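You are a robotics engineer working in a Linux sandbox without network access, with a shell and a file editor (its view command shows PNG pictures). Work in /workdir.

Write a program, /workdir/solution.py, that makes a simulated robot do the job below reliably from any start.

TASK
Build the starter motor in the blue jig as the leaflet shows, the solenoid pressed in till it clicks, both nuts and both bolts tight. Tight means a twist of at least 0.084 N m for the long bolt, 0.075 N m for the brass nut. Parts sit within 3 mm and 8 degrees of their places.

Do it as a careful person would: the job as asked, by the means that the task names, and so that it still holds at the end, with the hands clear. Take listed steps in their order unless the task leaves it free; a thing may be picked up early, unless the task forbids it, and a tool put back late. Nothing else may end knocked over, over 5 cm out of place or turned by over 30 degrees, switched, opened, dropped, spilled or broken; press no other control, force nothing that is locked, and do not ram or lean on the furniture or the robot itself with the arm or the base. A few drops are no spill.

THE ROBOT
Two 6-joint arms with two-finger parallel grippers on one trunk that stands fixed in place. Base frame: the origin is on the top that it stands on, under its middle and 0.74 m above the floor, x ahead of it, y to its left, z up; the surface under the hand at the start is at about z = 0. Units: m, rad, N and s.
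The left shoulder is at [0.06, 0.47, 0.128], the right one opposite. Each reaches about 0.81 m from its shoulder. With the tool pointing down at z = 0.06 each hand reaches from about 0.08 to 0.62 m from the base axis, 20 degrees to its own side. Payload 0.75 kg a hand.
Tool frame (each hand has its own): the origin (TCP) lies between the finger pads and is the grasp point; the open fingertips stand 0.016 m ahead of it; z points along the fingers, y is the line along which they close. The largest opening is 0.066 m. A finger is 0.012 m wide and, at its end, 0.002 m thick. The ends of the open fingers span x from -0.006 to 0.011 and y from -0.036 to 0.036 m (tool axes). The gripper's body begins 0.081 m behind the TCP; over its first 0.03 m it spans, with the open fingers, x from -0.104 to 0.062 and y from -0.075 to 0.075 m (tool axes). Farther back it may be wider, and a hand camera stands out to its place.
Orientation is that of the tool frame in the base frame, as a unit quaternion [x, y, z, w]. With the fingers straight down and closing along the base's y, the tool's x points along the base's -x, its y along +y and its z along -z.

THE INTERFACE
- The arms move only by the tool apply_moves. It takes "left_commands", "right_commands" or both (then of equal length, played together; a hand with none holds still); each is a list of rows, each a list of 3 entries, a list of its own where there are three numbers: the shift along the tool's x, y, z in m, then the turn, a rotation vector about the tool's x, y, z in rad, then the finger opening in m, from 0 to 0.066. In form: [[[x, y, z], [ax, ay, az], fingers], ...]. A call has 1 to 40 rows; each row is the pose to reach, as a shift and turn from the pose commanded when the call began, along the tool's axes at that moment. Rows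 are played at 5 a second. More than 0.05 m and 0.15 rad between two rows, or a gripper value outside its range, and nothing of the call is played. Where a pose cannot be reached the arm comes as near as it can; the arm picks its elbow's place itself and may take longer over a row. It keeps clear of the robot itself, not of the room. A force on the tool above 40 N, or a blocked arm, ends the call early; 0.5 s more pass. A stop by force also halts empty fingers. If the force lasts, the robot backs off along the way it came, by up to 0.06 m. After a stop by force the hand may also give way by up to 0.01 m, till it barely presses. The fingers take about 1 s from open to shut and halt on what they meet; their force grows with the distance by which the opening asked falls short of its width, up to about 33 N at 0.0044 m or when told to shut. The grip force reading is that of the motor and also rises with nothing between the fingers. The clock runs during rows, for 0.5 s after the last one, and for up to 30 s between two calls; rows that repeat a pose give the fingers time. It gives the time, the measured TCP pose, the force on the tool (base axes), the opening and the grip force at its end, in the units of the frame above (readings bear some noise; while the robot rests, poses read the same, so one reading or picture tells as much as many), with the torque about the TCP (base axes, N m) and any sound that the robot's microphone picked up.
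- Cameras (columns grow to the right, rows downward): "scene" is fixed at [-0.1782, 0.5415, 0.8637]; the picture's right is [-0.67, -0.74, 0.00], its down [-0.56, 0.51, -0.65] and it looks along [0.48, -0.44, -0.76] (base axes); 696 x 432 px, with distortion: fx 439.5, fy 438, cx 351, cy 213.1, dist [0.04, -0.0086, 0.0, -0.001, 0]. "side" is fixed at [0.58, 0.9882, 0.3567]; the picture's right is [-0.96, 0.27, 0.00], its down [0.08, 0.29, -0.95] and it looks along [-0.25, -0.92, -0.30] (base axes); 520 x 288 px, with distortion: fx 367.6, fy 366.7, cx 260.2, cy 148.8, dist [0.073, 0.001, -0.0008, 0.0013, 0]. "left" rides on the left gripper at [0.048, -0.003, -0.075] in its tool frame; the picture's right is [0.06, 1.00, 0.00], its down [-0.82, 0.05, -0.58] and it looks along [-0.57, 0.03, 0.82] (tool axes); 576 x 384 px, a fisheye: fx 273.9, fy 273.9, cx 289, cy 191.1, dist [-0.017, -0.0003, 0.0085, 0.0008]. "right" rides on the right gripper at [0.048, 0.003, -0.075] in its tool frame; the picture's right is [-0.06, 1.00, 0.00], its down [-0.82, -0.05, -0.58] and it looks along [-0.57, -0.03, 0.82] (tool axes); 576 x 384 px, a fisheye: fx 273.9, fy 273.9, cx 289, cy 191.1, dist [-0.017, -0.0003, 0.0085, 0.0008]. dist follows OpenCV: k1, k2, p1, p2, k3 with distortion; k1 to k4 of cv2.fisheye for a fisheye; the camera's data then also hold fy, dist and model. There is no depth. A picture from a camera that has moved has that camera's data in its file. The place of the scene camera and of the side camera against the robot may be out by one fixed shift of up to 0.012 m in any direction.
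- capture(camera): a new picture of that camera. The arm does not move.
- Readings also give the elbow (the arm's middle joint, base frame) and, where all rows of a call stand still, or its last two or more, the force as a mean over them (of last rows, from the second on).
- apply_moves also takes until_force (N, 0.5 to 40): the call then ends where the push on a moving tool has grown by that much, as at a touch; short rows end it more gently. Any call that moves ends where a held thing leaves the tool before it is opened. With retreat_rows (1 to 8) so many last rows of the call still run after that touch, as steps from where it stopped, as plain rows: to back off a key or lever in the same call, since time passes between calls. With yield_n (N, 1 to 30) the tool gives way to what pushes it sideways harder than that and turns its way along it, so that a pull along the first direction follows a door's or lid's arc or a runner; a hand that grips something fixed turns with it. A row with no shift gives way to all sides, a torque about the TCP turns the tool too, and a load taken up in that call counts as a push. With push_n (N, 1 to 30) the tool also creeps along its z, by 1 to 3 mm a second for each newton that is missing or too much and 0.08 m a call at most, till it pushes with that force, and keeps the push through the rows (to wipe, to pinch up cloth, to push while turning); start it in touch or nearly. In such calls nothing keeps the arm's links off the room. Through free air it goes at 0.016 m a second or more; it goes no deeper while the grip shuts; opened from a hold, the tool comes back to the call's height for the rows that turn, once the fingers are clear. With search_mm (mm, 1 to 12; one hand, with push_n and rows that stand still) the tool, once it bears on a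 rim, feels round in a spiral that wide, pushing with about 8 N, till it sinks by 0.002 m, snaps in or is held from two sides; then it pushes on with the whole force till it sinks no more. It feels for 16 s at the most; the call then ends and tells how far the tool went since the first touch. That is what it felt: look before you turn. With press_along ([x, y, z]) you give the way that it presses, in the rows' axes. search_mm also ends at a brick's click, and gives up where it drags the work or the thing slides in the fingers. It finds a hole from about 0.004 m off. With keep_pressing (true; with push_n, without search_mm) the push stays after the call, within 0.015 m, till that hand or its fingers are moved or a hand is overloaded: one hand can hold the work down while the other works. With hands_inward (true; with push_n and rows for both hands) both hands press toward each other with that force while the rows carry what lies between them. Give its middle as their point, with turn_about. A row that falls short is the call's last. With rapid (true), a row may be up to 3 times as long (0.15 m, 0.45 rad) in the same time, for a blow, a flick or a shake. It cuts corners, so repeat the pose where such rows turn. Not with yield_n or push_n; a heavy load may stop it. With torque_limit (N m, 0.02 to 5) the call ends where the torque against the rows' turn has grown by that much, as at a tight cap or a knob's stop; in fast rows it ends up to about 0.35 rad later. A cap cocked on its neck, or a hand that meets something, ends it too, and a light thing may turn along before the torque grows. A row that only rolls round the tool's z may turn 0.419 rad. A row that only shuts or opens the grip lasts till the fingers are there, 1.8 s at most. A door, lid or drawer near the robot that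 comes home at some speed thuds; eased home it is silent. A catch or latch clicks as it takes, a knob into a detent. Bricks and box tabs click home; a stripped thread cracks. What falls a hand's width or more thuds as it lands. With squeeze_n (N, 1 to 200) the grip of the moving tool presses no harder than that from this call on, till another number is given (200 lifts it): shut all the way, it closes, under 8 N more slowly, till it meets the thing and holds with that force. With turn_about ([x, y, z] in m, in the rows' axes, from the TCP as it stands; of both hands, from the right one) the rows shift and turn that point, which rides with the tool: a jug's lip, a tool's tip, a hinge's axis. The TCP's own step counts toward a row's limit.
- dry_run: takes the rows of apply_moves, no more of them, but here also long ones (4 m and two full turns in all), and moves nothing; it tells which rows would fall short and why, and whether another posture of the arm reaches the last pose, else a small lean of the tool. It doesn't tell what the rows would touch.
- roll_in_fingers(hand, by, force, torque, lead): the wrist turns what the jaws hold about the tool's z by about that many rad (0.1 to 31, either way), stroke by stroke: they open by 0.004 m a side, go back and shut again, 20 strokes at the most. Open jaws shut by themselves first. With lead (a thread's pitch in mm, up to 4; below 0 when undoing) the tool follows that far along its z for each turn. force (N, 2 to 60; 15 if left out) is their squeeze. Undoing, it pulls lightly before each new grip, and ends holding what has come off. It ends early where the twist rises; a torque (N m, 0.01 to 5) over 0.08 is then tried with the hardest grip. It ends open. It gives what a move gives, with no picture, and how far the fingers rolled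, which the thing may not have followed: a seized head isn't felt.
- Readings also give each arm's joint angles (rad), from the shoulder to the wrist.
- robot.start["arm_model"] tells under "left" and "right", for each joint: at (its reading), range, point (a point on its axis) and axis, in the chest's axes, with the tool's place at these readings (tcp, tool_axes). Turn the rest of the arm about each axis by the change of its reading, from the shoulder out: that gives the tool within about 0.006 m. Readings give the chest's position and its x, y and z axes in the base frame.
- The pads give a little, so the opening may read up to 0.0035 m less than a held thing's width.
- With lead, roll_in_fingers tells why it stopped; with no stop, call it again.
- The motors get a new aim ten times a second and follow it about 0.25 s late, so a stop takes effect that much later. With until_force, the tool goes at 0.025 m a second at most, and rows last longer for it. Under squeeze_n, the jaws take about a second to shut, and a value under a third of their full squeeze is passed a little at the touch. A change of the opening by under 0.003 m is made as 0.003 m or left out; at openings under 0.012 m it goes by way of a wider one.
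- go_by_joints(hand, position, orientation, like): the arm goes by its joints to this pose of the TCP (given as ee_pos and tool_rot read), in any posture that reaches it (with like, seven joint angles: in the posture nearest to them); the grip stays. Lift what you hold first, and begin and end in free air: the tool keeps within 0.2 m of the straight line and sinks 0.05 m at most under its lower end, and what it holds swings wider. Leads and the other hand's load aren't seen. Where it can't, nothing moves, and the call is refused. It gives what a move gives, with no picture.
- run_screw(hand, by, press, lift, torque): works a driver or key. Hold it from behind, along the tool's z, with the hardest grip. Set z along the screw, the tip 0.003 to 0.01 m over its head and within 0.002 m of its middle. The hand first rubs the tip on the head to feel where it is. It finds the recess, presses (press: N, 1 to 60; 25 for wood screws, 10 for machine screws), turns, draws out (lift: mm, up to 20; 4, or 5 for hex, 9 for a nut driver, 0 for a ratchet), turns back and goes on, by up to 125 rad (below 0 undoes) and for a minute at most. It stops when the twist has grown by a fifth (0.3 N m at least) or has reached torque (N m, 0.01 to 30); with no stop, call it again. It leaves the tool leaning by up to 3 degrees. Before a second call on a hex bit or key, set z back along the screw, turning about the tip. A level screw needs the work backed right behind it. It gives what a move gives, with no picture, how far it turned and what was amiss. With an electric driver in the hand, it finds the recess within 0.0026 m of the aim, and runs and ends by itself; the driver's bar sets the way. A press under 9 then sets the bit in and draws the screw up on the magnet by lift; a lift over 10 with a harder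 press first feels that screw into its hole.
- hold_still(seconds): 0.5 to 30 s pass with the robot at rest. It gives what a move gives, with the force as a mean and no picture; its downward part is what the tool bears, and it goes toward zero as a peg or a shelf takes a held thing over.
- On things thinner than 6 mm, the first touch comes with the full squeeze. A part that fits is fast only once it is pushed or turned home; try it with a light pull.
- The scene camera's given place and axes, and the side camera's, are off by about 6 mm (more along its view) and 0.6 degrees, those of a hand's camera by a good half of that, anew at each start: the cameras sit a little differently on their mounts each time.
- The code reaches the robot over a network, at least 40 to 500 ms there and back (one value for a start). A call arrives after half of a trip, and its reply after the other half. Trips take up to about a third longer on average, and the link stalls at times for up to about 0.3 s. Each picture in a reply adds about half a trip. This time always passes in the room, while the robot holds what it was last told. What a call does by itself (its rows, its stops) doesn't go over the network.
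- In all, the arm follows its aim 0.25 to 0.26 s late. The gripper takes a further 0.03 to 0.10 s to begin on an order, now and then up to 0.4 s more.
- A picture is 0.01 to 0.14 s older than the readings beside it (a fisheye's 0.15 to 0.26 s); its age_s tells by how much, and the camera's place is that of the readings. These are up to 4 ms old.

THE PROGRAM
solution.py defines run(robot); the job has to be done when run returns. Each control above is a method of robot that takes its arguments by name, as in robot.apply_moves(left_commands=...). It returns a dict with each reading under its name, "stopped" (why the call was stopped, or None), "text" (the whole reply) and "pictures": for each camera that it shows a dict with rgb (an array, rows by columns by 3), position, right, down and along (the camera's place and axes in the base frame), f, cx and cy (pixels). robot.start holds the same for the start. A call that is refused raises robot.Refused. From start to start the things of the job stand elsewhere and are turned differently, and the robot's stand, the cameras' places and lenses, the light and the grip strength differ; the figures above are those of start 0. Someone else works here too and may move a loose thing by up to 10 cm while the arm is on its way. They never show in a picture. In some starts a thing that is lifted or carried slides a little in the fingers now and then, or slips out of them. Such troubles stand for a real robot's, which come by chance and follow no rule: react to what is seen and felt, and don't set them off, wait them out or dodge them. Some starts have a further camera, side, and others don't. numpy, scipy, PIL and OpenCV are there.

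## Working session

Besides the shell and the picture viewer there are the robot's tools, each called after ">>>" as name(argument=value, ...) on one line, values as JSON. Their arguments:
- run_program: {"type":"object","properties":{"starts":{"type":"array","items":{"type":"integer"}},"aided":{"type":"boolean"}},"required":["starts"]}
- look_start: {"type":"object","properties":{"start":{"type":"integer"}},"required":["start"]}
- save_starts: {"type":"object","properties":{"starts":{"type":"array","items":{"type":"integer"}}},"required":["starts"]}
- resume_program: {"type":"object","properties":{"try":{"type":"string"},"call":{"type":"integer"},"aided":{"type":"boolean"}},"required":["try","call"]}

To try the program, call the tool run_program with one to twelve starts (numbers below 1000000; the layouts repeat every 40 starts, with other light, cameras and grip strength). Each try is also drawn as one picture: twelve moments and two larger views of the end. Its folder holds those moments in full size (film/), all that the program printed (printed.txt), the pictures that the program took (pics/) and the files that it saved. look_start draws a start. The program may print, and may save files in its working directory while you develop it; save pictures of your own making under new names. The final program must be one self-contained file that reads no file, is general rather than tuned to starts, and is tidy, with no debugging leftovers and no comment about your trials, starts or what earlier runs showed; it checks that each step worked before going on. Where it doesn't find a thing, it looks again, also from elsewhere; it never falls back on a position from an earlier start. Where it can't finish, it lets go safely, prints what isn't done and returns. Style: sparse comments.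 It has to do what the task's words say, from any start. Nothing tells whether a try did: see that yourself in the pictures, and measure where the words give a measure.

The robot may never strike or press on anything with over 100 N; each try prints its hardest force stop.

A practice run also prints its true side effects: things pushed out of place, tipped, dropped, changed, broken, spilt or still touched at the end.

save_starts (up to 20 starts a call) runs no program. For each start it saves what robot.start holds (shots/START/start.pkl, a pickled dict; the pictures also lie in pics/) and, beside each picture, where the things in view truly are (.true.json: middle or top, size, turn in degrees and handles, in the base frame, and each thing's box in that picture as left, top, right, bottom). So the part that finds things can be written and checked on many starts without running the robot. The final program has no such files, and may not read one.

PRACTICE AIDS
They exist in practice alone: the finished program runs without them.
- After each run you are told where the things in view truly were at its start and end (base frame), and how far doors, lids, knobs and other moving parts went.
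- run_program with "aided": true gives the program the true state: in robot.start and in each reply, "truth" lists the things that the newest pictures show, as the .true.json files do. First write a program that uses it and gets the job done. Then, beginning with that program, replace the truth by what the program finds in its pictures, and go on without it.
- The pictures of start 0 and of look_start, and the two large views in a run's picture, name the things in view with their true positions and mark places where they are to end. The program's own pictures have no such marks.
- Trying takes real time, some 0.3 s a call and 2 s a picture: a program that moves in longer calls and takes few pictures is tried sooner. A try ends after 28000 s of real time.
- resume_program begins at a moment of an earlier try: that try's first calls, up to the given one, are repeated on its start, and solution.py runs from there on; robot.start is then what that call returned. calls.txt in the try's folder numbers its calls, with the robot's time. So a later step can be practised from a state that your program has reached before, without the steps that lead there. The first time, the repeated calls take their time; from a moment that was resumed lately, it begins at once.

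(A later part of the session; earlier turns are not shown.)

```bash
cd /workdir; cat dev/hook.py; cat dev/off.py; cat dev/lg.sh; nproc; free -m
```

```text
# ---- dev hooks
import pickle, time, os, sys, io, traceback
np.set_printoptions(precision=1, suppress=True, linewidth=170)
import collections
NAMES=collections.defaultdict(str,{'nose casting':'nose','pinion clutch':'pinion','ring gear':'ring','planet carrier':'carrier','planet gear':'planet','bearing plate':'bearing','armature':'armature','magnet barrel':'barrel','solenoid plunger':'plunger','brush plate':'brushes','brush cover':'cover','new solenoid':'solenoid','long bolt':'bolt','brass nut':'nut','square block':'pad','bolt block':'stand'})
class Dev: calls=0; t0=time.time(); simt=0; truth=[]; n=0; wait=0; log=None; pics=True; met=set(); all={}
def log(*a):
    if Dev.log is None: Dev.log=open('log.txt','a')
    print(f'[{Dev.calls} {Dev.simt:.0f}s]',*[f'{x:.2f}' if isinstance(x,float) else x for x in a],file=Dev.log,flush=True)
def tw(T): x=untwist(T); return np.r_[x[:3]/MM,x[3:]/DEG]
class Proxy:
    def __init__(s,r): s._r=r; s.start=r.start; s.Refused=r.Refused; Dev.truth=r.start.get('truth',[])
    def __getattr__(s,n):
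        f=getattr(s._r,n)
        def g(**k):
            t=time.time(); r=f(**k); Dev.wait+=time.time()-t; Dev.calls+=1; Dev.simt=r.get('time',Dev.simt)
            if r.get('truth'):
                Dev.truth=r['truth']
                for t in Dev.truth:
                    Dev.all[t['name'],tuple(t['centre'])]=t
                    if t['name'] not in Dev.met: Dev.met.add(t['name']); open('met.txt','a').write(str(t)+'\n')
            odd=[l for l in r['text'].split('\n') if not l.startswith(('left_','right_','time','chest','left ','right ','stops so far')) and l.strip()]
            if r['stopped'] or (odd and n!='capture'): log('  reply',n,r['stopped'],' | '.join(odd)[:400])
            return r
        return g
class Pk(pickle.Pickler):
    def persistent_id(s,o):
        if isinstance(o,Proxy): return 'robot'
        if isinstance(o,Shape): return next(n[5:] for n in list(globals()) if n.startswith('make_') and n[5:] in Dev.shapes and shape_of(n[5:]) is o)
        if isinstance(o,type) and o.__name__ in globals() and globals()[o.__name__] is o and o.__module__==Arm.__module__: return 'class:'+o.__name__
Dev.shapes={n[5:] for n in list(globals()) if n.startswith('make_') and n!='make_way'}
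def checkpoint(obj,tag):
    with open(f'state_{Dev.calls}.pkl','wb') as f: Pk(f).dump((obj,Dev.calls))
    log('CHECKPOINT',tag,Dev.calls,f'real {time.time()-Dev.t0:.0f} wait {Dev.wait:.0f} cpu {time.process_time():.0f}')
def restore(path,robot):
    u=pickle.Unpickler(open(path,'rb')); 
    class U(pickle.Unpickler):
        def persistent_load(s,k): return robot if k=='robot' else globals()[k[6:]] if k.startswith('class:') else shape_of(k)
    obj,Dev.calls=U(open(path,'rb')).load(); return obj
def overlay(sights,tag):
    pics={}
    for s in sights: pics.setdefault(id(s.picture),[]).append(s)
    Dev.n+=1; out=[]
    for ss in pics.values():
        pic=ss[0].picture; im=cv2.resize((255*(pic.rgb/255.)**0.75).astype(np.uint8),None,fx=2,fy=2,interpolation=cv2.INTER_CUBIC)
        for s in ss:
            if len(s.k)<1: continue
            uv=((pic.pixels(apply(s.relative(),s.shape.points[s.k]))+0.25)*2).round().astype(int); uv=uv[((uv>=0)&(uv<pic.size*2-1)).all(1)]
            c=(255,0,0) if any(isinstance(l,Guess) for l in s.place) else (0,255,0)
            im[uv[:,1],uv[:,0]]=c; im[uv[:,1],uv[:,0]+1]=c; im[uv[:,1]+1,uv[:,0]]=c
        out.append(im[:768,:1152])
    if out: os.makedirs('ov',exist_ok=True); cv2.imwrite(f'ov/{Dev.calls:04d}_{Dev.n}{tag}.jpg',np.hstack(out)[:,:,::-1],[1,88])
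_fit=fit
def fit(sights,guesses,*a,**k):
    _fit(sights,guesses,*a,**k)
    if Dev.pics: overlay(sights,'')
_learn=Room.learn
def learn(self,views):
    _learn(self,views); r=np.array([tw(inv(v.arm.frames(v.q)[-1])@v.tool.T) for v in views]); log('learn',len(views),np.sqrt((r**2).mean(0)),'trunk',tw(twist(self.errors[36:]))[[0,1,5]])
Room.learn=learn
def truepose(t):
    sh=shape_of(NAMES[t['name']]); R=rz(t['yaw']*DEG)
    if t['name']=='brush plate': R=R@turn(-t['tilt']*DEG*np.cross(EZ,unit((*EYE,0))))
    return pose(t['centre'])@R@pose(-sh.middle)

_route=Room.route
def route(self,arm,goal,level,*a):
    t=time.process_time(); p=_route(self,arm,goal,level,*a)
    if arm.held: T=arm.frames(p)[-1]@arm.grip; log('route',level,len(p),'tilt',float(np.arccos(np.clip(T[:,2,2],-1,1)).max()/DEG),arm.q,goal,time.process_time()-t)
    return p
Room.route=route

WEIGH=True
def weigh(arm,T):
    if not WEIGH or PARTS[arm.held.name].weight<1: return
    fs=[]
    for z in (0.03,0.0,0.03,0.0): arm.go(shift(z=z)@T,0.06); fs.append(arm.force[2])
    log('weigh',arm.held.name,np.array(fs),np.mean(fs))

def dev_screw(s): return [(t['centre'][2],t['yaw']) for t in Dev.truth if NAMES[t['name']]==s.name and norm(t['centre']-s.middle)<0.016]

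def dev_true(room,thing,T):
    n=[t for t in Dev.truth if t['name']=='nose casting']; mine=room.named('nose')
    if n and mine and mine[0].seated: Dev.off=mine[0].middle-n[0]['centre']
    m=apply(T,thing.shape.middle)-getattr(Dev,'off',0)
    return [('est-true',(m-t['centre'])/MM,t['tilt'],round(lean_of(T)/DEG,1)) for t in Dev.truth if NAMES[t['name']]==thing.name and norm(t['centre']-m)<0.02]
Dev.tried=[]
import sys,os,glob
sys.path.insert(0,'/workdir/dev')
exec(open('/workdir/dev/lib.py').read())
os.chdir('/workdir/tmp')
exec(open('/workdir/dev/hook.py').read())
log=lambda *a: print(*[f'{x:.2f}' if isinstance(x,float) else x for x in a])
def load(run,call): return restore(glob.glob(f'/workdir/runs/{run}*/state_{call}.pkl')[0],None)
#!/bin/bash
# lg.sh RUN_START from to [grep]
awk -v a=$2 -v b=$3 '{c=substr($1,2)+0; if($1~/^\[/) on=(c>=a&&c<=b); if(on) print}' /workdir/runs/$1/log.txt | grep -v 'None stops so far: [0-9]*, the hardest at [0-9]* N$' | grep -E "${4:-.}" | sed -E 's/\[ +/[/g; s/ +/ /g; s/np.float64//g' | cut -c1-${W:-190}
2
               total        used        free      shared  buff/cache   available
Mem:            3984         378        3476          13         377        3606
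Swap:              0           0           0
```

```bash
cd /workdir; W=200 dev/lg.sh 052_start50 520 600 | head -120
```

```text
[522 819s] held planet [-1.1 0.5 0.3 1.2 1.5 -0.4] 0.58 0.56 
[522 819s] study l[-1.1 -1.7 0.1] 0.54 r[1.2 -2.4 -0. ] 0.58 motor [0.2 -0.8] [0.2 0.3 -0.6]
[522 819s] over planet [-1.1 0.5 0.3 0.9 1.8 -0.3] 0.57 0.73 [('est-true', array([-0.7, -0.3, 1.4]), 3, 3.2)]
[522 819s] gate [-0.6 -0.1 8.2] [1.8 2.6 0.9]
[528 824s] held planet [0.2 0.1 -0. -0.5 -0.1 0.4] 0.56 0.56 
[528 824s] study l[-0.4 -0.6 0. ] 0.50 r[0.3 -0.6 -0.4] 0.58 motor [0.2 -0.2] [0.2 -0. 0.4]
[528 824s] over planet [0.3 0.1 -0. -0.8 -0.3 -0.1] 0.57 0.72 [('est-true', array([-0.8, 0.5, 1.8]), 1, 1.0)]
[528 824s] gate [0.7 -0.5 0.5] [-0.9 -0.5 -0.2]
[534 829s] held planet [3.4 -1.6 -2. 0.7 -1.2 -1.4] 0.54 0.58 [4.9 -2. -2.8 1.9 -3.2 -5.4]
[534 829s] study l[0.1 -0.1 -0.4] 0.47 r[-0.1 -0.2 -0.3] 0.57 motor [-0.1 0.1] [0.1 0.2 0.3]
[534 829s] over planet [0. -0.1 -0.1 1.5 -0.7 -0.2] 0.49 0.63 [('est-true', array([-0.8, -0.2, 3.3]), 0, 1.5)]
[534 829s] gate [-0.1 -0.2 -1. ] [1.2 -0.9 -0.2]
[537 832s] lower 6.44 [-0.3 -0.5 0.8] [0.7 -0.9 2.4] 16.70
[538 834s] lower 0.00 [-0.6 -0.2 -0.4] [-0.3 1. 1. ] 16.70
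[538 834s] down [-0.5 -0.3 8.6 -0.2 0.2 0.1]
[543 838s] study l[1.1 1. 0.7] 0.54 r[-0.6 0.4 -0. ] 0.59 motor [-0. 0.5]
[543 838s] inspect planet [-0.7 0.1 0.6 -1. -2.3 -0.2] 0.57 0
[543 838s] TRUTH [('planet carrier', [0.324, -0.03, 0.08], -120.0, 0), ('planet gear', [0.311, -0.038, 0.113], -60.0, 0), ('planet gear', [0.337, -0.038, 0.113], 157.0, 0), ('planet gear', [0.206, 0.2
[543 838s] CHECKPOINT place planet rss 700 543 real 870 wait 641 cpu 141
[543 838s] plan left [np.int64(7), np.int64(5)] True -1.78 -0.20 [0. 20.]
[546 846s] locate planet [0.1 -1.1 0.2] [-0.1 0.6 -3. ] tool [-0.8 -0.1 1.9 0.2 -0.1 0. ] 0.69
[548 848s] locate planet [0.2 -0.1 0.3] [0.7 -0.1 -0.1] tool [-0.4 0.2 0.8 -0. 0.1 -0. ] 0.59
[549 850s] at grasp [-0.6 -0.1 0.3 0.1 0.1 0.5] [0.3 0.4 2.9]
[552 854s] gap 17.10 18.00 32.90 [-0.8 0.9 1.5 0.1 -0.2 0.4]
[554 855s] held planet [0.3 -0.6 -2.7 -0.4 -0.3 -0.2] 0.34 0.44 [-0.3 0.3 -7.2 -5.4 -1.4 0. ]
[554 855s] insert -1.34 [3. 6.]
[555 857s] route True 63 tilt 0.00 [-0.9 -0.2 2.4 -0.1 0.8 -2.6] [-1. 0.7 0.6 -0. 1.8 -2.8] 0.06
[559 861s] held planet [0.1 -0.2 0.3 -0.3 -0.2 -0.1] 0.40 0.41 
[559 861s] study l[1.4 -1. -0.2] 0.49 r[-1.2 0.2 -0.4] 0.58 motor [0.1 0.1] [0.3 -0.4 0.2]
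[559 861s] over planet [0.3 -0.4 -0. -1.4 -0.8 -0.3] 0.40 0.31 [('est-true', array([-0.1, 1.2, -4.4]), 5, 0.7)]
[559 861s] gate [1.2 -3. 5.4] [-0.7 -0.3 -0.9]
[565 867s] held planet [-0. 0.1 0.3 0.4 -0.1 -0. ] 0.44 0.43 
[565 867s] study l[-0.3 -0.3 -0.3] 0.49 r[-0.9 -0.1 0.3] 0.58 motor [-0. 0.1] [-0. -0.4 -0.9]
[565 867s] over planet [-0.9 1.6 -2.9 0.8 1.5 0.4] 0.39 0.20 [('est-true', array([-0.1, 3.5, -6.9]), 6, 1.8)]
[565 867s] gate [-1.2 2.2 -5.9] [0.7 1.7 1.4]
[571 872s] held planet [0.3 -0.6 1.6 0.1 -0. -0.1] 0.45 0.45 
[571 872s] study l[0.1 0.2 0.1] 0.49 r[-0.3 0.1 0.2] 0.58 motor [-0.1 -0.1] [0.1 0. 0.6]
[571 872s] over planet [-0.3 -0.7 1. -1.7 2.3 -0.3] 0.44 0.24 [('est-true', array([-0.4, 1.9, -5.7]), 5, 2.8)]
[571 872s] gate [-0.9 -0.7 1.4] [-1.5 2.3 -0.9]
[575 875s] held planet [-0. -0.2 0.8 0.7 0.2 -0.1] 0.44 0.43 
[575 875s] study l[0. -0.1 -0.1] 0.47 r[-0.4 0.1 0.3] 0.57 motor [0.1 0.1] [0.1 -0.2 -0.6]
[575 875s] over planet [1.2 -1.1 2.2 0.1 -5.1 -0. ] 0.41 0.39 [('est-true', array([0.8, 0.9, -4.1]), 7, 4.8)]
[575 875s] gate [0.9 -1.6 2.1] [0.2 -4.8 0.4]
[581 880s] held planet [-0.2 0.6 -0.5 0.9 0.3 0.1] 0.45 0.46 
[581 880s] study l[-0.4 0.3 0. ] 0.47 r[-0. -0.1 0.5] 0.57 motor [-0.2 0.1] [0.2 0.1 -0.1]
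[581 880s] over planet [-0.6 -1.8 3.5 -1.7 4.8 0.3] 0.33 0.41 [('est-true', array([-0.6, 0.1, -0.5]), 7, 5.2)]
[581 880s] gate [-0.5 -0.7 2.7] [-1.9 4.8 0.7]
[585 884s] held planet [-0.3 2.1 -3.9 1.3 0.3 -0.2] 0.41 0.42 
[585 884s] study l[-0.2 -0. 0.2] 0.45 r[-0.2 0.1 0.2] 0.56 motor [0.1 0.1] [-0. -0. -0.1]
[585 884s] over planet [-1.3 -0.3 1.3 1.5 4.8 0.5] 0.30 0.60 [('est-true', array([-1.3, -0.5, 1. ]), 9, 4.9)]
[585 884s] gate [-1.3 -0. 0.1] [1.4 4.7 0.8]
[587 887s] lower 8.73 [-0.6 -0.5 0.7] [5. -10.9 1.3] 17.10
[588 889s] lower 0.00 [-2. -1.5 0.7] [3.3 -6.9 9.4] 17.10
[588 889s] down [-1.8 -1.8 3.7 -0.2 -0.3 -0.3]
[593 893s] study l[1. 0.4 -0. ] 0.51 r[-0. -0. 0.3] 0.58 motor [0.2 0.4]
[593 893s] inspect planet [0.3 1.1 -5.2 0.6 0.3 -0.7] 0.50 0
[593 893s] TROUBLE no grasp was found for the planet
[593 893s] TROUBLE no grasp was found for the planet
[593 893s] TROUBLE no grasp was found for the planet
[593 893s] TROUBLE no grasp was found for the planet
[593 893s] TROUBLE no grasp was found for the planet
[593 893s] TROUBLE no grasp was found for the planet
[593 893s] TROUBLE no grasp was found for the planet
[593 893s] TROUBLE no grasp was found for the planet
[593 893s] TROUBLE no grasp was found for the planet
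[593 893s] TROUBLE no grasp was found for the planet
[593 893s] TROUBLE no grasp was found for the planet
[593 893s] FAILED place planet the planet couldn't be put in its place: no grasp was found for the planet
[593 893s] TRUTH [('planet carrier', [0.324, -0.029, 0.08], -118.0, 0), ('planet gear', [0.312, -0.037, 0.113], -58.0, 0), ('planet gear', [0.338, -0.036, 0.113], 159.0, 0), ('planet gear', [0.324, -0
[593 893s] CHECKPOINT place bearing rss 700 593 real 966 wait 704 cpu 171
[593 893s] plan left [np.int64(6), np.int64(5)] True -1.00 -0.20 [0. 20.]
[596 924s] locate bearing [-0.4 1.5 0.1] [-2.4 0. 2.2] tool [-0. -0.1 1.3 0. -0.8 0. ] 0.68
[599 926s] locate bearing [0.1 -0.2 -0.2] [0.8 1.4 -0.8] tool [-0.1 0.1 -0.7 0.2 0.1 0. ] 0.70
```

```bash
cd /workdir; W=600 dev/lg.sh 052_start50 593 593 TRUTH; W=200 dev/lg.sh 052_start54 345 405 | head -70; W=600 dev/lg.sh 052_start54 400 405 TRUTH
```

```text
[593 893s] TRUTH [('planet carrier', [0.324, -0.029, 0.08], -118.0, 0), ('planet gear', [0.312, -0.037, 0.113], -58.0, 0), ('planet gear', [0.338, -0.036, 0.113], 159.0, 0), ('planet gear', [0.324, -0.014, 0.113], 89.0, 0)]
[346 533s] lower 6.06 [-0.1 0.1 -0.7] [0.2 -0.1 1. ] 17.20
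[347 535s] lower 0.00 [-0.2 0.1 0.5] [0. 1.8 3.2] 17.20
[347 535s] down [-0.2 0.1 9.5 0.1 0. -0.2]
[352 538s] study l[-0.3 -0.7 -0.3] 0.58 r[-0.5 -0.3 -1. ] 0.63 motor [0.2 -0.1]
[352 538s] inspect planet [-0.2 -0.3 -0.1 -2.8 -0.6 0. ] 0.61 0
[352 538s] TRUTH [('planet carrier', [0.324, -0.03, 0.08], -8.0, 0), ('planet gear', [0.395, 0.361, 0.006], -44.0, 0), ('planet gear', [0.326, -0.015, 0.113], 23.0, 0), ('planet gear', [0.336, -0.039,
[352 538s] CHECKPOINT place planet rss 427 352 real 560 wait 386 cpu 76
[352 538s] plan left [np.int64(3), np.int64(8)] True -2.76 -0.80 [0. 20.]
[355 560s] locate planet [-0. -0.5 0.2] [-0.6 0.7 4.1] tool [-1.8 0.1 1.6 0. -0.5 0.1] 0.60
[358 562s] locate planet [0.3 0.3 0.5] [-0.3 0.5 -0.1] tool [-0.5 0.1 1.3 0. -0.1 0. ] 0.51
[360 565s] at grasp [-0.2 0.5 0.1 0.1 0. 0. ] [-1.6 -0.6 1.7]
[362 568s] reply apply_moves stopped in row 1 (left hand): the held thing left the tool; the commanded pose is now the measured one stopped in row 1 (left hand): the held thing left the tool; the comm
[363 569s] gap 16.60 18.00 30.40 [-0.2 0.6 0.5 -0. 0.1 0.2]
[365 570s] held planet [-1.3 -1.1 0.4 -0.3 -0.7 -0.7] 0.32 0.36 [-1.8 -2.7 -5.5 -3.1 -0.6 -3. ]
[365 570s] insert -1.59 [9. 6.]
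[367 573s] route True 39 tilt 0.00 [0. 0.4 1.8 -0.6 1.5 -0.7] [-0.9 0.7 0.9 -0.7 1.5 -1.6] 0.11
[371 578s] held planet [0.3 0.4 -0.4 -0.8 -0.8 -1.1] 0.34 0.44 [-0.1 -0.1 -11.9 6.7 -5.6 0.6]
[371 578s] study l[-0.4 -0.4 -0.7] 0.60 r[0.4 -0.2 -0.3] 0.59 motor [0.1 -0.1] [0.1 0.2 2.8]
[371 578s] over planet [0.4 0.4 1.1 0.5 -1. -0.1] 0.45 0.37 [('est-true', array([-1.1, -0.8, -4.8]), 2, 9.5)]
[371 578s] gate [-0.4 2.3 -1.8] [7.1 -6.3 -2.4]
[376 582s] held planet [-0.5 -0.4 -1. 0.5 0.6 0.6] 0.48 0.49 
[376 582s] study l[0.3 -1.5 -0.6] 0.58 r[-0.1 0.3 0.1] 0.61 motor [0.3 -0.4] [0.1 -0. -1.2]
[376 582s] over planet [0.4 0.5 5.4 -2.8 4.1 0.4] 0.34 0.59 [('est-true', array([-0.1, -0. , 1.6]), 8, 5.4)]
[376 582s] gate [1.5 -0.4 5.5] [-2.7 4.6 1.6]
[382 587s] held planet [-0.2 -0.2 -3.8 1.2 -1.2 0. ] 0.40 0.42 
[382 587s] study l[-0.5 0.5 0.5] 0.58 r[-0.1 0.4 0.1] 0.61 motor [0.1 0.2] [0.1 -0. 0.8]
[382 587s] over planet [0.3 -0.1 1.1 -0.5 1.5 0.3] 0.32 0.64 [('est-true', array([0.1, -0.7, 1.2]), 3, 1.1)]
[382 587s] gate [0.1 -0.5 1.1] [-0.7 0.9 -0.5]
[387 591s] held planet [-0.2 0.4 -2.5 0.8 0.7 0.8] 0.36 0.44 [-0.6 -0.1 -8. 4.8 -4.5 0.3]
[387 591s] study l[0.3 0.5 0.2] 0.59 r[0. 0. 0.3] 0.57 motor [-0.2 0.1] [-0. -0.2 -0.9]
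[387 591s] over planet [0. 0. -0.1 0.4 -0.6 0.1] 0.46 0.28 [('est-true', array([-1. , -1.5, -6.2]), 2, 6.9)]
[387 591s] gate [-1.1 -1. -6.2] [4.8 -4.9 1.3]
[392 596s] held planet [-0.2 -0.3 -0.6 -0.5 0.2 -0.2] 0.45 0.45 
[392 596s] study l[-0.3 0.3 0.2] 0.58 r[-0.1 -0.1 0.2] 0.59 motor [0. -0.] [0.3 -0.1 0.8]
[392 596s] over planet [0.1 0.2 0.5 0.1 -0.2 0. ] 0.44 0.25 [('est-true', array([-1.3, -1.5, -5.9]), 9, 0.5)]
[392 596s] gate [0.4 0.9 -1.1] [-0.2 -0.5 -0.6]
[396 601s] lower 5.99 [-0. -0.3 1.1] [0. 0. 2.] 16.60
[397 603s] lower 0.00 [0.1 0.1 1.8] [0.1 -0.2 2.5] 16.60
[397 603s] down [0.1 0.1 10.8 0.2 0.1 -0.1]
[402 607s] study l[-0.1 -0.7 -0.4] 0.62 r[-0.3 0.4 0. ] 0.61 motor [0.1 0.1]
[402 607s] inspect planet [1.5 -0.2 -0.6 -1.1 -5.4 0.3] 0.59 0
[402 607s] TROUBLE no grasp was found for the planet
[402 607s] TROUBLE no grasp was found for the planet
[402 607s] TROUBLE no grasp was found for the planet
[402 607s] TROUBLE no grasp was found for the planet
[402 607s] TROUBLE no grasp was found for the planet
[402 607s] TROUBLE no grasp was found for the planet
[402 607s] TROUBLE no grasp was found for the planet
[402 607s] TROUBLE no grasp was found for the planet
[402 607s] TROUBLE no grasp was found for the planet
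[402 607s] TROUBLE no grasp was found for the planet
[402 607s] TROUBLE no grasp was found for the planet
[402 607s] FAILED place planet the planet couldn't be put in its place: no grasp was found for the planet
[402 607s] TRUTH [('planet carrier', [0.324, -0.03, 0.08], -8.0, 0), ('planet gear', [0.31, -0.036, 0.113], -46.0, 0), ('planet gear', [0.326, -0.015, 0.113], 23.0, 0), ('planet gear', [0.336, -0.039,
[402 607s] CHECKPOINT place bearing rss 427 402 real 662 wait 445 cpu 114
[402 607s] plan left [np.int64(23), np.int64(3)] True -0.99 -0.20 [0. 20.]
[405 636s] locate bearing [0.9 -0.9 0.2] [0.1 -0.5 -0.5] tool [0.7 0.2 1.3 0.1 0.2 -0. ] 0.68
[402 607s] TRUTH [('planet carrier', [0.324, -0.03, 0.08], -8.0, 0), ('planet gear', [0.31, -0.036, 0.113], -46.0, 0), ('planet gear', [0.326, -0.015, 0.113], 23.0, 0), ('planet gear', [0.336, -0.039, 0.113], 59.0, 0)]
```

```bash
cd /workdir; cat dev/ov.py; ls runs/052_start50/ov | awk -F_ '$1>=546 && $1<=593' | tr '\n' ' '; python3 dev/ov.py 052_start50 2 0.7 - 548 554 559 593
```

```text
import sys,glob,cv2,numpy as np
# usage: ov.py run cols scale crop(x0,y0,x1,y1 or -) prefixes...
run,cols,sc,crop=sys.argv[1],int(sys.argv[2]),float(sys.argv[3]),sys.argv[4]
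d=sorted(glob.glob(f'/workdir/runs/{run}*'))[0]; fs=sorted(glob.glob(d+'/ov/*.jpg'),key=lambda f:int(f.split('_')[-1].split('.')[0])); ims=[]
for p in sys.argv[5:]:
    c=[f for f in fs if int(f.split('/')[-1][:4])==int(p)]
    if not c: print('none',p); continue
    im=cv2.imread(c[-1])
    for k in range(0,im.shape[1],1152):
        x=im[:,k:k+1152]
        if crop!='-': a=list(map(int,crop.split(','))); x=x[a[1]:a[3],a[0]:a[2]]
        x=cv2.resize(x,None,fx=sc,fy=sc,interpolation=cv2.INTER_AREA if sc<1 else cv2.INTER_CUBIC); cv2.putText(x,p,(3,14),0,0.5,(0,255,255),1); ims.append(x)
h=max(i.shape[0] for i in ims); w=max(i.shape[1] for i in ims); out=np.zeros((-(-len(ims)//cols)*h,cols*w,3),np.uint8)
for k,i in enumerate(ims): out[k//cols*h:k//cols*h+i.shape[0],k%cols*w:k%cols*w+i.shape[1]]=i
cv2.imwrite('/workdir/tmp/o.png',out)
0546_123.jpg 0548_124.jpg 0554_125.jpg 0554_126.jpg 0559_127.jpg 0559_128.jpg 0559_129.jpg 0565_130.jpg 0565_131.jpg 0565_132.jpg 0571_133.jpg 0571_134.jpg 0571_135.jpg 0575_136.jpg 0575_137.jpg 0575_138.jpg 0581_139.jpg 0581_140.jpg 0581_141.jpg 0585_142.jpg 0585_143.jpg 0585_144.jpg 0593_145.jpg 
```

```bash
cd /workdir; python3 dev/ov.py 052_start50 3 1.0 326,250,826,700 548 554 559 585 593
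```

```text
(no output)
```

View /workdir/tmp/o.png

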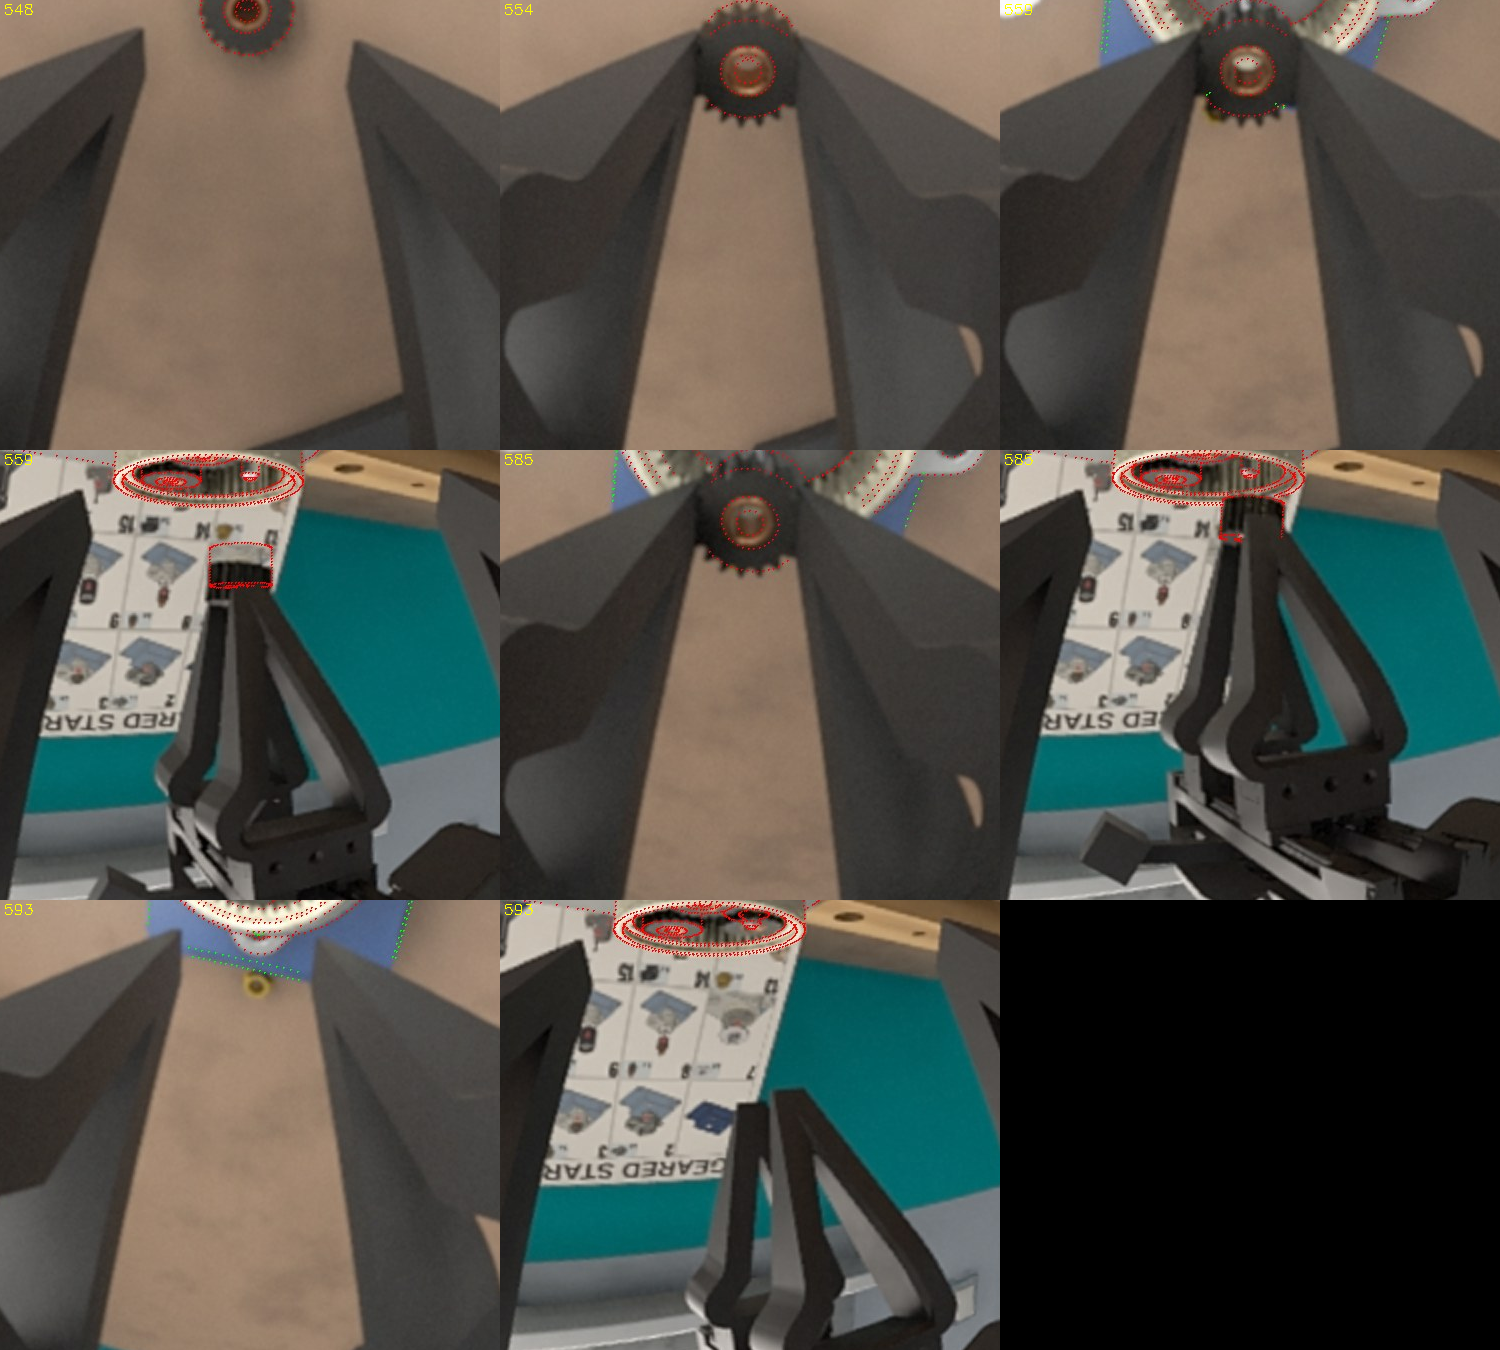

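```bash
cd /workdir; cat src/b_solid.py; cut -c1-220 src/c_models.py
```

```text
# ---------------------------------------------------------------- solid models

DARK, STEEL, BRASS, COPPER, CREAM, BLUE, WOOD, GOLD, OLIVE, WHITE = range(1, 11)
CUT = 0


def spaced(a, b, step):
    n = max(1, int(round(norm(b - a) / step)))
    return a + (b - a) * ((np.arange(n) + 0.5) / n)[:, None]


class Turned:
    """An outline of (radius, height) pairs, anticlockwise, spun about an upright axis."""

    def __init__(self, stuff, outline, at=(0, 0)):
        self.stuff, self.outline, self.at = stuff, np.array(outline, float), np.array(at, float)
        r, low, high = self.outline[:, 0].max(), self.outline[:, 1].min(), self.outline[:, 1].max()
        self.box = np.array([[*(self.at - r), low], [*(self.at + r), high]])

    def holds(self, x, y, z):
        r, inside = np.hypot(x - self.at[0], y - self.at[1]), False
        for (r0, z0), (r1, z1) in zip(self.outline, np.roll(self.outline, -1, 0)):
            if z0 != z1 and r0 + r1 > 0:
                inside = inside ^ (((z0 > z) != (z1 > z)) & (r < r0 + (z - z0) * (r1 - r0) / (z1 - z0)))
        return inside

    def edges(self, step):
        ends = np.roll(self.outline, -1, 0)
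        normals = unit((ends - self.outline)[:, ::-1] * [1, -1])

        def spun(rz_pair, angle):
            return np.c_[rz_pair[0] * np.cos(angle), rz_pair[0] * np.sin(angle), np.full(len(angle), rz_pair[1])]

        centre = np.r_[self.at, 0]
        for k, (a, b) in enumerate(zip(self.outline, ends)):
            if a[0] > 0:
                t = np.linspace(0, 2 * np.pi, max(14, int(2 * np.pi * a[0] / step)), endpoint=False)
                yield spun(a, t) + centre, spun((1, 0), t + np.pi / 2), spun(normals[k - 1], t), spun(normals[k], t)
            if normals[k, 0] > 0.3 and norm(b - a) > 1.6:
                t = np.linspace(0, 2 * np.pi, 40, endpoint=False)
                for p in spaced(a, b, step):
                    yield (spun(p, t) + centre, spun(unit(b - a), t),
                           spun(normals[k], t - t[1] / 2), spun(normals[k], t + t[1] / 2))


class Convex:
    """The convex hull of some corners."""

    def __init__(self, stuff, corners):
        self.stuff, self.hull = stuff, ConvexHull(corners)
        self.planes = np.unique(self.hull.equations.round(6), axis=0)
        self.box = np.array([self.hull.min_bound, self.hull.max_bound])

    def holds(self, x, y, z):
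        inside = True
        for a, b, c, d in sorted(self.planes, key=lambda plane: abs(plane[2])):
            inside = inside & (a * x + b * y + d + (c * z if c else 0) < 0)
        return inside

    def edges(self, step):
        hull = self.hull
        for i, others in enumerate(hull.neighbors):
            for k, j in enumerate(others):
                n1, n2 = hull.equations[i, :3], hull.equations[j, :3]
                if i < j and n1 @ n2 < 0.9999:
                    a, b = hull.points[np.delete(hull.simplices[i], k)]
                    p = spaced(a, b, step)
                    yield p, *(np.tile(v, (len(p), 1)) for v in (unit(b - a), n1, n2))


def tube(stuff, outer, z0, z1, inner=0, at=(0, 0)):
    return Turned(stuff, [(inner, z0), (outer, z0), (outer, z1), (inner, z1)], at)


def polar(r, degrees):
    return r * np.cos(degrees * DEG), r * np.sin(degrees * DEG)


def prism(stuff, corners, z0, z1):
    return Convex(stuff, [(x, y, z) for x, y in corners for z in (z0, z1)])


def plate(stuff, discs, z0, z1):
    """A flat piece stretched round some (x, y, radius) discs."""
    rim = [np.add((x, y), polar(r, a)) for x, y, r in discs
           for a in np.linspace(0, 360, 4 * int(np.clip(r * 0.6, 4, 16)), endpoint=False)]
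    return prism(stuff, rim, z0, z1)


def block(stuff, x0, x1, y0, y1, z0, z1, rounded=0, degrees=0):
    corners = [(x, y) for x in (x0 + rounded, x1 - rounded) for y in (y0 + rounded, y1 - rounded)]
    corners = np.array(corners) @ rz(degrees * DEG)[:2, :2].T
    return plate(stuff, [(x, y, rounded) for x, y in corners], z0, z1) if rounded else prism(stuff, corners, z0, z1)


def hexagon(stuff, flats, z0, z1, at=(0, 0)):
    return prism(stuff, [np.add(at, polar(flats / np.sqrt(3), a)) for a in range(0, 360, 60)], z0, z1)


def wire(stuff, r, *points):
    pieces = []
        across = between(EZ, unit(np.subtract(b, a)))[:3, :2]
        ring = np.array([across @ polar(r, angle) for angle in range(0, 360, 30)])
        pieces.append(Convex(stuff, np.r_[ring + a, ring + b]))
    return pieces


class Shape:
    """Solids added, or cut away, in order; keeps sampled edges, a skin and a voxel grid."""

    def __init__(self, solids, step=2.0, cell=1.0, paint=None):
        self.solids = solids
        boxes = np.array([s.box for s in solids if s.stuff])
        low, high = boxes[:, 0].min(0), boxes[:, 1].max(0)
        self.low, self.high, self.cell = low * MM, high * MM, cell * MM
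        self.middle, self.radius = (low + high) / 2 * MM, norm(high - low) / 2 * MM
        self._sample_edges(step)
        self._fill_grid(low, high, cell, step)
        if paint:
            self.skin_stuff[paint.holds(*self.skin.T / MM)] = paint.stuff

    def _holds(self, points):
        inside = np.zeros(len(points), bool)
        for s in self.solids:
            near = np.flatnonzero(((points > s.box[0]) & (points < s.box[1])).all(1))
            inside[near[s.holds(*points[near].T)]] = s.stuff != CUT
        return inside

    def _sample_edges(self, step):
        P, T, A, B = (np.concatenate(x) for x in zip(*(e for s in self.solids for e in s.edges(step))))
        dot = (A * B).sum(1)
        crease = dot < np.cos(32 * DEG)
        signs = np.array([(1, 1), (1, -1), (-1, 1), (-1, -1)])
        filled = []
        for a, b in signs:
            way = unit((a - b * dot)[:, None] * A + (b - a * dot)[:, None] * B)
            filled.append(self._holds(P + 0.3 * way))
        filled = np.array(filled).T
        count = filled.sum(1)
        facing = np.where((count == 1)[:, None], -signs[filled.argmax(1)], signs[filled.argmin(1)])
        facing[~crease] = 1
        keep = np.where(crease, count % 2 == 1, filled[:, 3] & ~filled[:, 0])
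        _, first = np.unique(np.c_[P / 0.3, np.abs(T) * 2].round()[keep], axis=0, return_index=True)
        keep = np.flatnonzero(keep)[np.random.default_rng(0).permutation(first)]
        self.points, self.tangents = (P[keep] * MM).astype('f4'), T[keep].astype('f4')
        self.faces = np.array([A * facing[:, :1], B * facing[:, 1:]], 'f4')[:, keep]
        self.crease = crease[keep]

    def _fill_grid(self, low, high, cell, step):
        axes = [np.arange(a - 1.5 * cell + 0.01, b + 2 * cell, cell) for a, b in zip(low, high)]
        self.origin = np.array([a[0] for a in axes]) * MM
        self.grid = np.zeros([len(a) for a in axes], np.uint8)
        for s in self.solids:
            part = tuple(slice(*np.searchsorted(a, span)) for a, span in zip(axes, s.box.T))
            inside = s.holds(*np.ix_(*(a[k] for a, k in zip(axes, part))))
            self.grid[part][np.broadcast_to(inside, self.grid[part].shape)] = s.stuff
        full = self.grid > 0
        self.centre = self.origin + np.array(ndimage.center_of_mass(full)) * self.cell
        cells = np.argwhere(full & ~ndimage.binary_erosion(full))
        self.surface = cKDTree(self.origin + cells * self.cell)
        cells = cells[np.random.default_rng(0).permutation(len(cells))]
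        cells = cells[np.sort(np.unique((cells * cell / step / 1.25).astype(int), axis=0, return_index=True)[1])]
        around = np.argwhere(np.ones((3, 3, 3))) - 1
        self.skin_normals = unit(-sum(full[tuple((cells + k).T)][:, None] * k for k in around))
        self.skin_stuff = self.grid[tuple(cells.T)]
        self.skin = self.origin + (cells + 0.5 * self.skin_normals) * self.cell

    def resting(self, up):
        """The pose, over the origin, in which it comes to rest if set down with this side up."""
        rng, arms = np.random.default_rng(0), self.centre - self.points
        for size in [0.002] * 2 + [0.02] * 90 + [0.004] * 8:
            ups = unit(np.r_[[up], up + rng.normal(0, size, (12, 3))])
            heights = (arms @ ups.T).max(0)
            heights[0] -= 0.002 * size
            up = ups[heights.argmin()]
        return shift(z=heights.min()) @ between(up, EZ) @ pose(-self.centre)

    def distance(self, points, most):
        """How far points in the shape's frame are from it, up to most; below zero inside."""
        cells = np.clip(((points - self.origin) / self.cell + 0.5).astype(int), 0, np.array(self.grid.shape) - 1)
        away = np.minimum(self.surface.query(points, distance_upper_bound=most + self.cell)[0], most + self.cell)
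        return np.where(self.grid[tuple(cells.T)] > 0, -away, away) - 0.5 * self.cell

    def hides(self, points, eye):
        """Which of the points this shape hides from the eye; all in the shape's frame."""
        start = ((points - self.origin) / self.cell + 0.5).astype('f4')
        way = unit(eye - points).astype('f4') + np.float32(1e-9)
        size = np.array(self.grid.shape, 'f4')
        t0, t1 = (0.01 - start) / way, (size - 0.01 - start) / way
        enter = np.maximum(np.minimum(t0, t1).max(1), 0)
        leave = np.minimum(np.maximum(t0, t1).min(1), np.linalg.norm(eye - points, axis=1) / self.cell)
        hidden = np.zeros(len(points), bool)
        live = np.flatnonzero(enter < leave)
        steps = np.arange(24, dtype='f4')
        while len(live):
            t = np.minimum(enter[live, None] + steps, leave[live, None].astype('f4'))
            i, j, k = ((start[live, a, None] + way[live, a, None] * t).astype(np.int32) for a in range(3))
            hit = self.grid[i, j, k].any(1)
            hidden[live[hit]] = True
            enter[live] += len(steps)
            live = live[~hit & (enter[live] < leave[live])]
        return hidden


PINS = [polar(51.8, 180), polar(51.8, -54.4)]
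EARS = [(0, 42), (0, -42)]
SIDE_BORE = (63.9, 0)
STUDS = [(2.1, 15.9), (2.1, -15.9)]
PLANET_PINS = [polar(15.2, a) for a in (90, 210, 330)]
EYE = (63.9 + 2.1, 15.9)


def finger(side):
    """One finger in the tool's axes, with the inner face of its tip at y = 0."""
    def piece(*corners):
        faces = [(x, 0.098 * (16 - z), 0.9 + 24.9 * (16 - max(z, -35)) / 50, z) for x, z in corners]
        return Convex(DARK, [(x, side * y, z) for x, inner, outer, z in faces for y in (inner, outer)])

    knee, back = (17.5, -37), (-22.3, -37)
    return Shape([piece((-3.1, 16), (7.6, 16), knee, back),
                  piece(knee, (25, -44), (26, -49), (23, -53), (-25.5, -53), back),
                  piece((19, -53), (19, -81), (-19, -81), (-19, -53))], 1.2, 1)


def make_fingerp():
    return finger(1)


def make_fingerm():
    return finger(-1)


def make_jig():
    return Shape([
        block(BLUE, -94.8, 105, -65.9, 60, 0, 7.8, rounded=7.9),
        block(BLUE, -65.5, 59.9, -49.4, -40.1, 7.8, 46.3), block(BLUE, -65.5, 59.9, 34.4, 43.7, 7.8, 46.3),
        block(BLUE, -69.7, 63.9, -55.9, 48.1, 46.3, 53.7, rounded=6), tube(CUT, 28.3, 46.3, 53.7),
        *[Turned(STEEL, [(0, 53.7), (4, 53.7), (4, 59.6), (2.4, 62.4), (0, 62.4)], at) for at in PINS],
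        *[tube(STEEL, 6.8, 7.8, 9, at=(x, y)) for x in (-83, 93.2) for y in (-54.1, 48.1)]], 3, 1.5)


def make_nose():
    return Shape([
        tube(STEEL, 24.7, 0, 12), plate(STEEL, [(0, 0, 39.9), *[(x, y, 11.2) for x, y in PINS]], 12, 19.3),
        tube(STEEL, 35.2, 19.3, 56.2), plate(STEEL, [(0, 0, 36.8), (*SIDE_BORE, 29)], 56.2, 66.5),
        *[plate(STEEL, [(x, y, 7.8), (x, y * 0.75, 10.9)], 56.2, 66.5) for x, y in EARS],
        tube(STEEL, 23.7, 40.1, 56.2, at=SIDE_BORE), tube(STEEL, 1.8, 66.5, 70.8, at=(84.9, 0)),
        Turned(CUT, [(0, 0), (16.7, 0), (16.7, 31.5), (22, 31.5), (26.8, 29.8), (26.8, 53.6), (30.5, 53.6),
                     (30.5, 66.5), (0, 66.5)]),
        tube(CUT, 15.2, 57.6, 66.5, at=SIDE_BORE), tube(CUT, 11.8, 41.2, 57.6, at=SIDE_BORE),
        *[tube(CUT, 4.9, 12, 19.3, at=at) for at in PINS], *[tube(CUT, 3.5, 56.2, 66.5, at=at) for at in EARS]])


def make_pinion():
    return Shape([
        tube(DARK, 11.3, 0, 24.8), tube(DARK, 7.8, 24.8, 32.1),
        Turned(OLIVE, [(0, 32.1), (15.8, 32.1), (19.6, 35.2), (19.6, 55.8), (18.1, 58.3), (0, 58.3)]),
        tube(STEEL, 12.9, 58.3, 76),
        Turned(CUT, [(0, 0), (5.9, 0), (5.9, 73.5), (8, 76), (0, 76)])], 1.5, 0.7)


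def make_ring():
    return Shape([
        tube(CREAM, 30, 0, 25), tube(CUT, 27.4, 22, 25), tube(CUT, 24.2, 4.2, 22),
        tube(CUT, 6.5, 0, 4.2)], 1.5, 0.7)


def make_carrier():
    return Shape([
        tube(STEEL, 5.5, 0, 61), tube(STEEL, 21.9, 61, 64.7),
        *[Turned(STEEL, [(0, 64.7), (2.9, 64.7), (2.9, 75.3), (2.9 - 1.2, 75.3 + 1.3), (0, 75.3 + 1.3)], at)
          for at in PLANET_PINS]], 1.2, 0.6)


def make_planet():
    return Shape([tube(DARK, 9.9, 0, 12), Turned(COPPER, [(2.4, 0), (5, 0), (5, 12.4), (2.4, 12.4)]),
                  tube(CUT, 2.4, 0, 13)], 1, 0.5)


def make_bearing():
    return Shape([tube(WHITE, 26.9, 0, 2), tube(WHITE, 10.5, 2, 10.5),
                  Turned(CUT, [(0, 0), (6.8, 0), (6.8, 7.5), (8.1, 10.5), (0, 10.5)])], 1.5, 0.5)


def make_armature():
    return Shape([
        tube(DARK, 5.4, 0, 12.5), tube(STEEL, 5.6, 12.5, 24.5),
        Turned(COPPER, [(0, 24.5), (14.8, 24.5), (19.1, 27.6), (22.1, 33.4), (0, 33.4)]), tube(DARK, 22.2, 33.4, 71.9),
        Turned(COPPER, [(0, 71.9), (20.1, 71.9), (20.6, 79), (13.9, 87.6), (13.9, 107.2), (0, 107.2)]),
        Turned(STEEL, [(0, 107.2), (3.9, 107.2), (3.9, 119), (4.1, 120), (0, 120)])], 1.5, 0.7)


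def make_barrel():
    return Shape([tube(DARK, 32.6, 0, 90, 30.1), tube(DARK, 30.1, 22.9, 68.1, 23.4)], 2, 0.8)


def make_plunger():
    return Shape([Turned(STEEL, [(0, 0), (10.9 - 1.5, 0), (10.9, 1.5), (10.9, 42.5), (10.9 - 1.5, 44), (0, 44)])], 1.2, 0.6)


def make_solenoid():
    return Shape([
        tube(STEEL, 14.4, 0, 6.4, 11.5),
        Turned(GOLD, [(0, 6.4), (26.4 - 1, 6.4), (26.4, 6.4 + 1), (26.4, 62.6), (24.8, 64.8), (0, 64.8)]),
        Turned(DARK, [(0, 64.8), (24.8, 64.8), (24.8, 74.1), (23.4, 75.8), (0, 75.8)]),
        *[tube(DARK, 7.7, 75.8, 79.4, at=at) for at in STUDS],
        *[Turned(COPPER, [(0, 79.4), (3.9, 79.4), (3.9, 96.1), (2.7, 97.7), (0, 97.7)], at) for at in STUDS],
        block(BRASS, 12.8, 12.8 + 1, -3, 3, 75.8, 84.7), tube(CUT, 2.3, 6.4, 11, at=(21.1, 0))], 1.5, 0.7,
        paint=prism(WHITE, [polar(r, a) for r in (24, 40) for a in (-135, -45)], 41, 61.5))


def make_brushes():
    holders = ((OLIVE, 45), (DARK, 135), (OLIVE, 225), (DARK, 315))
    pigtail = [(21.8, -0.5, 11.9), (21.6, 9.3, 14.8), (13.8, 21.6, 3.7)]
    return Shape([
        tube(OLIVE, 32.8, 0, 2.8, 15.2), tube(DARK, 29.6, -4.2, 0, 26),
        *[block(stuff, 16.8, 27.8, -5.8, 5.8, 2.8, 11.9, degrees=angle) for stuff, angle in holders],
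        *[piece for _, angle in holders[:3] for piece in wire(COPPER, 1.3, *apply(rz(angle * DEG), pigtail))],
        block(DARK, 25.3, 39.2, -5.4, 5.4, 4.8, 12.3, degrees=6.7),
        *wire(DARK, 2.6, (39, 5, 9), (44.3, 5.9, 5.8), (47.2, 8, -8.4), (54, 11.7, -12.2)),
        tube(COPPER, 8.5, -15.4, -15.4 + 1.2, 5.3, at=EYE)], 1.5, 0.6)


def make_cover():
    notch = (-30, 55.9)
    return Shape([
        tube(DARK, 35.4, 0, 22.9, 33.3), prism(CUT, [(0, 0), *[polar(60, a) for a in notch]], 0, 22.9),
        *[block(DARK, 33.3, 35.4, 0, side, 0, 22.9, degrees=a) for a, side in zip(notch, (-0.8, 0.8))],
        Turned(DARK, [(0, 22.9), (35.4, 22.9), (35.4, 23.2), (10.1, 25.6), (10.1, 37.5), (0, 37.5)]),
        *[tube(DARK, 7.4, 5.3, 24.5, 4.2, at) for at in EARS]], 1.5, 0.7)


def make_nut():
    return Shape([Turned(BRASS, [(0, 0), (8.4, 0), (8.4, 0.2), (6, 2.5), (0, 2.6)]), hexagon(BRASS, 12.5, 1, 9.1), tube(CUT, 4.1, 0, 9.1)], 0.8, 0.4)


def make_bolt():
    return Shape([tube(STEEL, 2.5, 0, 125.4), tube(STEEL, 6.7, 125.4, 125.4 + 1.5), hexagon(STEEL, 10.4, 125.4 + 1.5, 134)], 1, 0.5)


def make_palm():
    return Shape([block(DARK, -24, 24, -78, 78, -112, -80), block(DARK, -30, 30, -32, 32, -260, -112),
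                  block(DARK, 24, 64, -14, 14, -100, -66), block(DARK, -106, -30, -42, 42, -150, -104)], 12, 4)


def make_rack():
    return Shape([block(WOOD, -30, 30, -115, 115, 0, 42),
                  *[tube(CUT, r, 4, 42, at=(0, y)) for y, r in ((-78, 13), (0, 7), (78, 7))]], 4, 2)


def make_pad():
    return Shape([block(WOOD, -37.7, 37.7, -37.7, 37.7, 0, 23)], 3, 2)


def make_stand():
    return Shape([block(WOOD, -45, 45, -28, 28, 0, 42),
                  *[tube(CUT, 3.5, 4, 42, at=(x, 0)) for x in (-22, 22)]], 3, 1.5)


def make_leaflet():
    return Shape([Convex(WHITE, [(x, y, z) for x, z in ((0, 0), (150, 265), (151, 265), (151, 0)) for y in (-213, 213)])], 12, 8)


@functools.cache
def shape_of(name):
    return globals()['make_' + name]()
```

```bash
cd /workdir; python3 -c "
import cv2,numpy as np
ims=[]
for r,c,s in (('50',554,'left'),('50',559,'left'),('54',365,'left'),('54',371,'left'),('50',559,'right'),('50',593,'left')):
    import glob
    f=glob.glob(f'runs/052_start{r}/pics/*{c}_{s}.png') or glob.glob(f'runs/052_start{r}/pics/*{c-1}_{s}.png')
    im=cv2.imread(f[0]); im=(255*(im/255.)**0.6).astype(np.uint8)
    y=105 if c!=593 else 30
    ims.append(cv2.resize(im[y:y+110,235:345],None,fx=4.5,fy=4.5,interpolation=cv2.INTER_CUBIC))
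cv2.imwrite('tmp/o.png',np.vstack([np.hstack(ims[:3]),np.hstack(ims[3:])]))"; grep -h "planet gear" runs/052_start50/met.txt
```

```text
{'name': 'planet gear', 'centre': [0.239, 0.086, 0.006], 'size': [0.018, 0.018, 0.012], 'yaw': -24.0, 'tilt': 0, 'foot_top_z': [0.0, 0.012]}Traceback (most recent call last):
  File "<string>", line 7, in <module>
    im=cv2.imread(f[0]); im=(255*(im/255.)**0.6).astype(np.uint8)
                  ~^^^
IndexError: list index out of range
```

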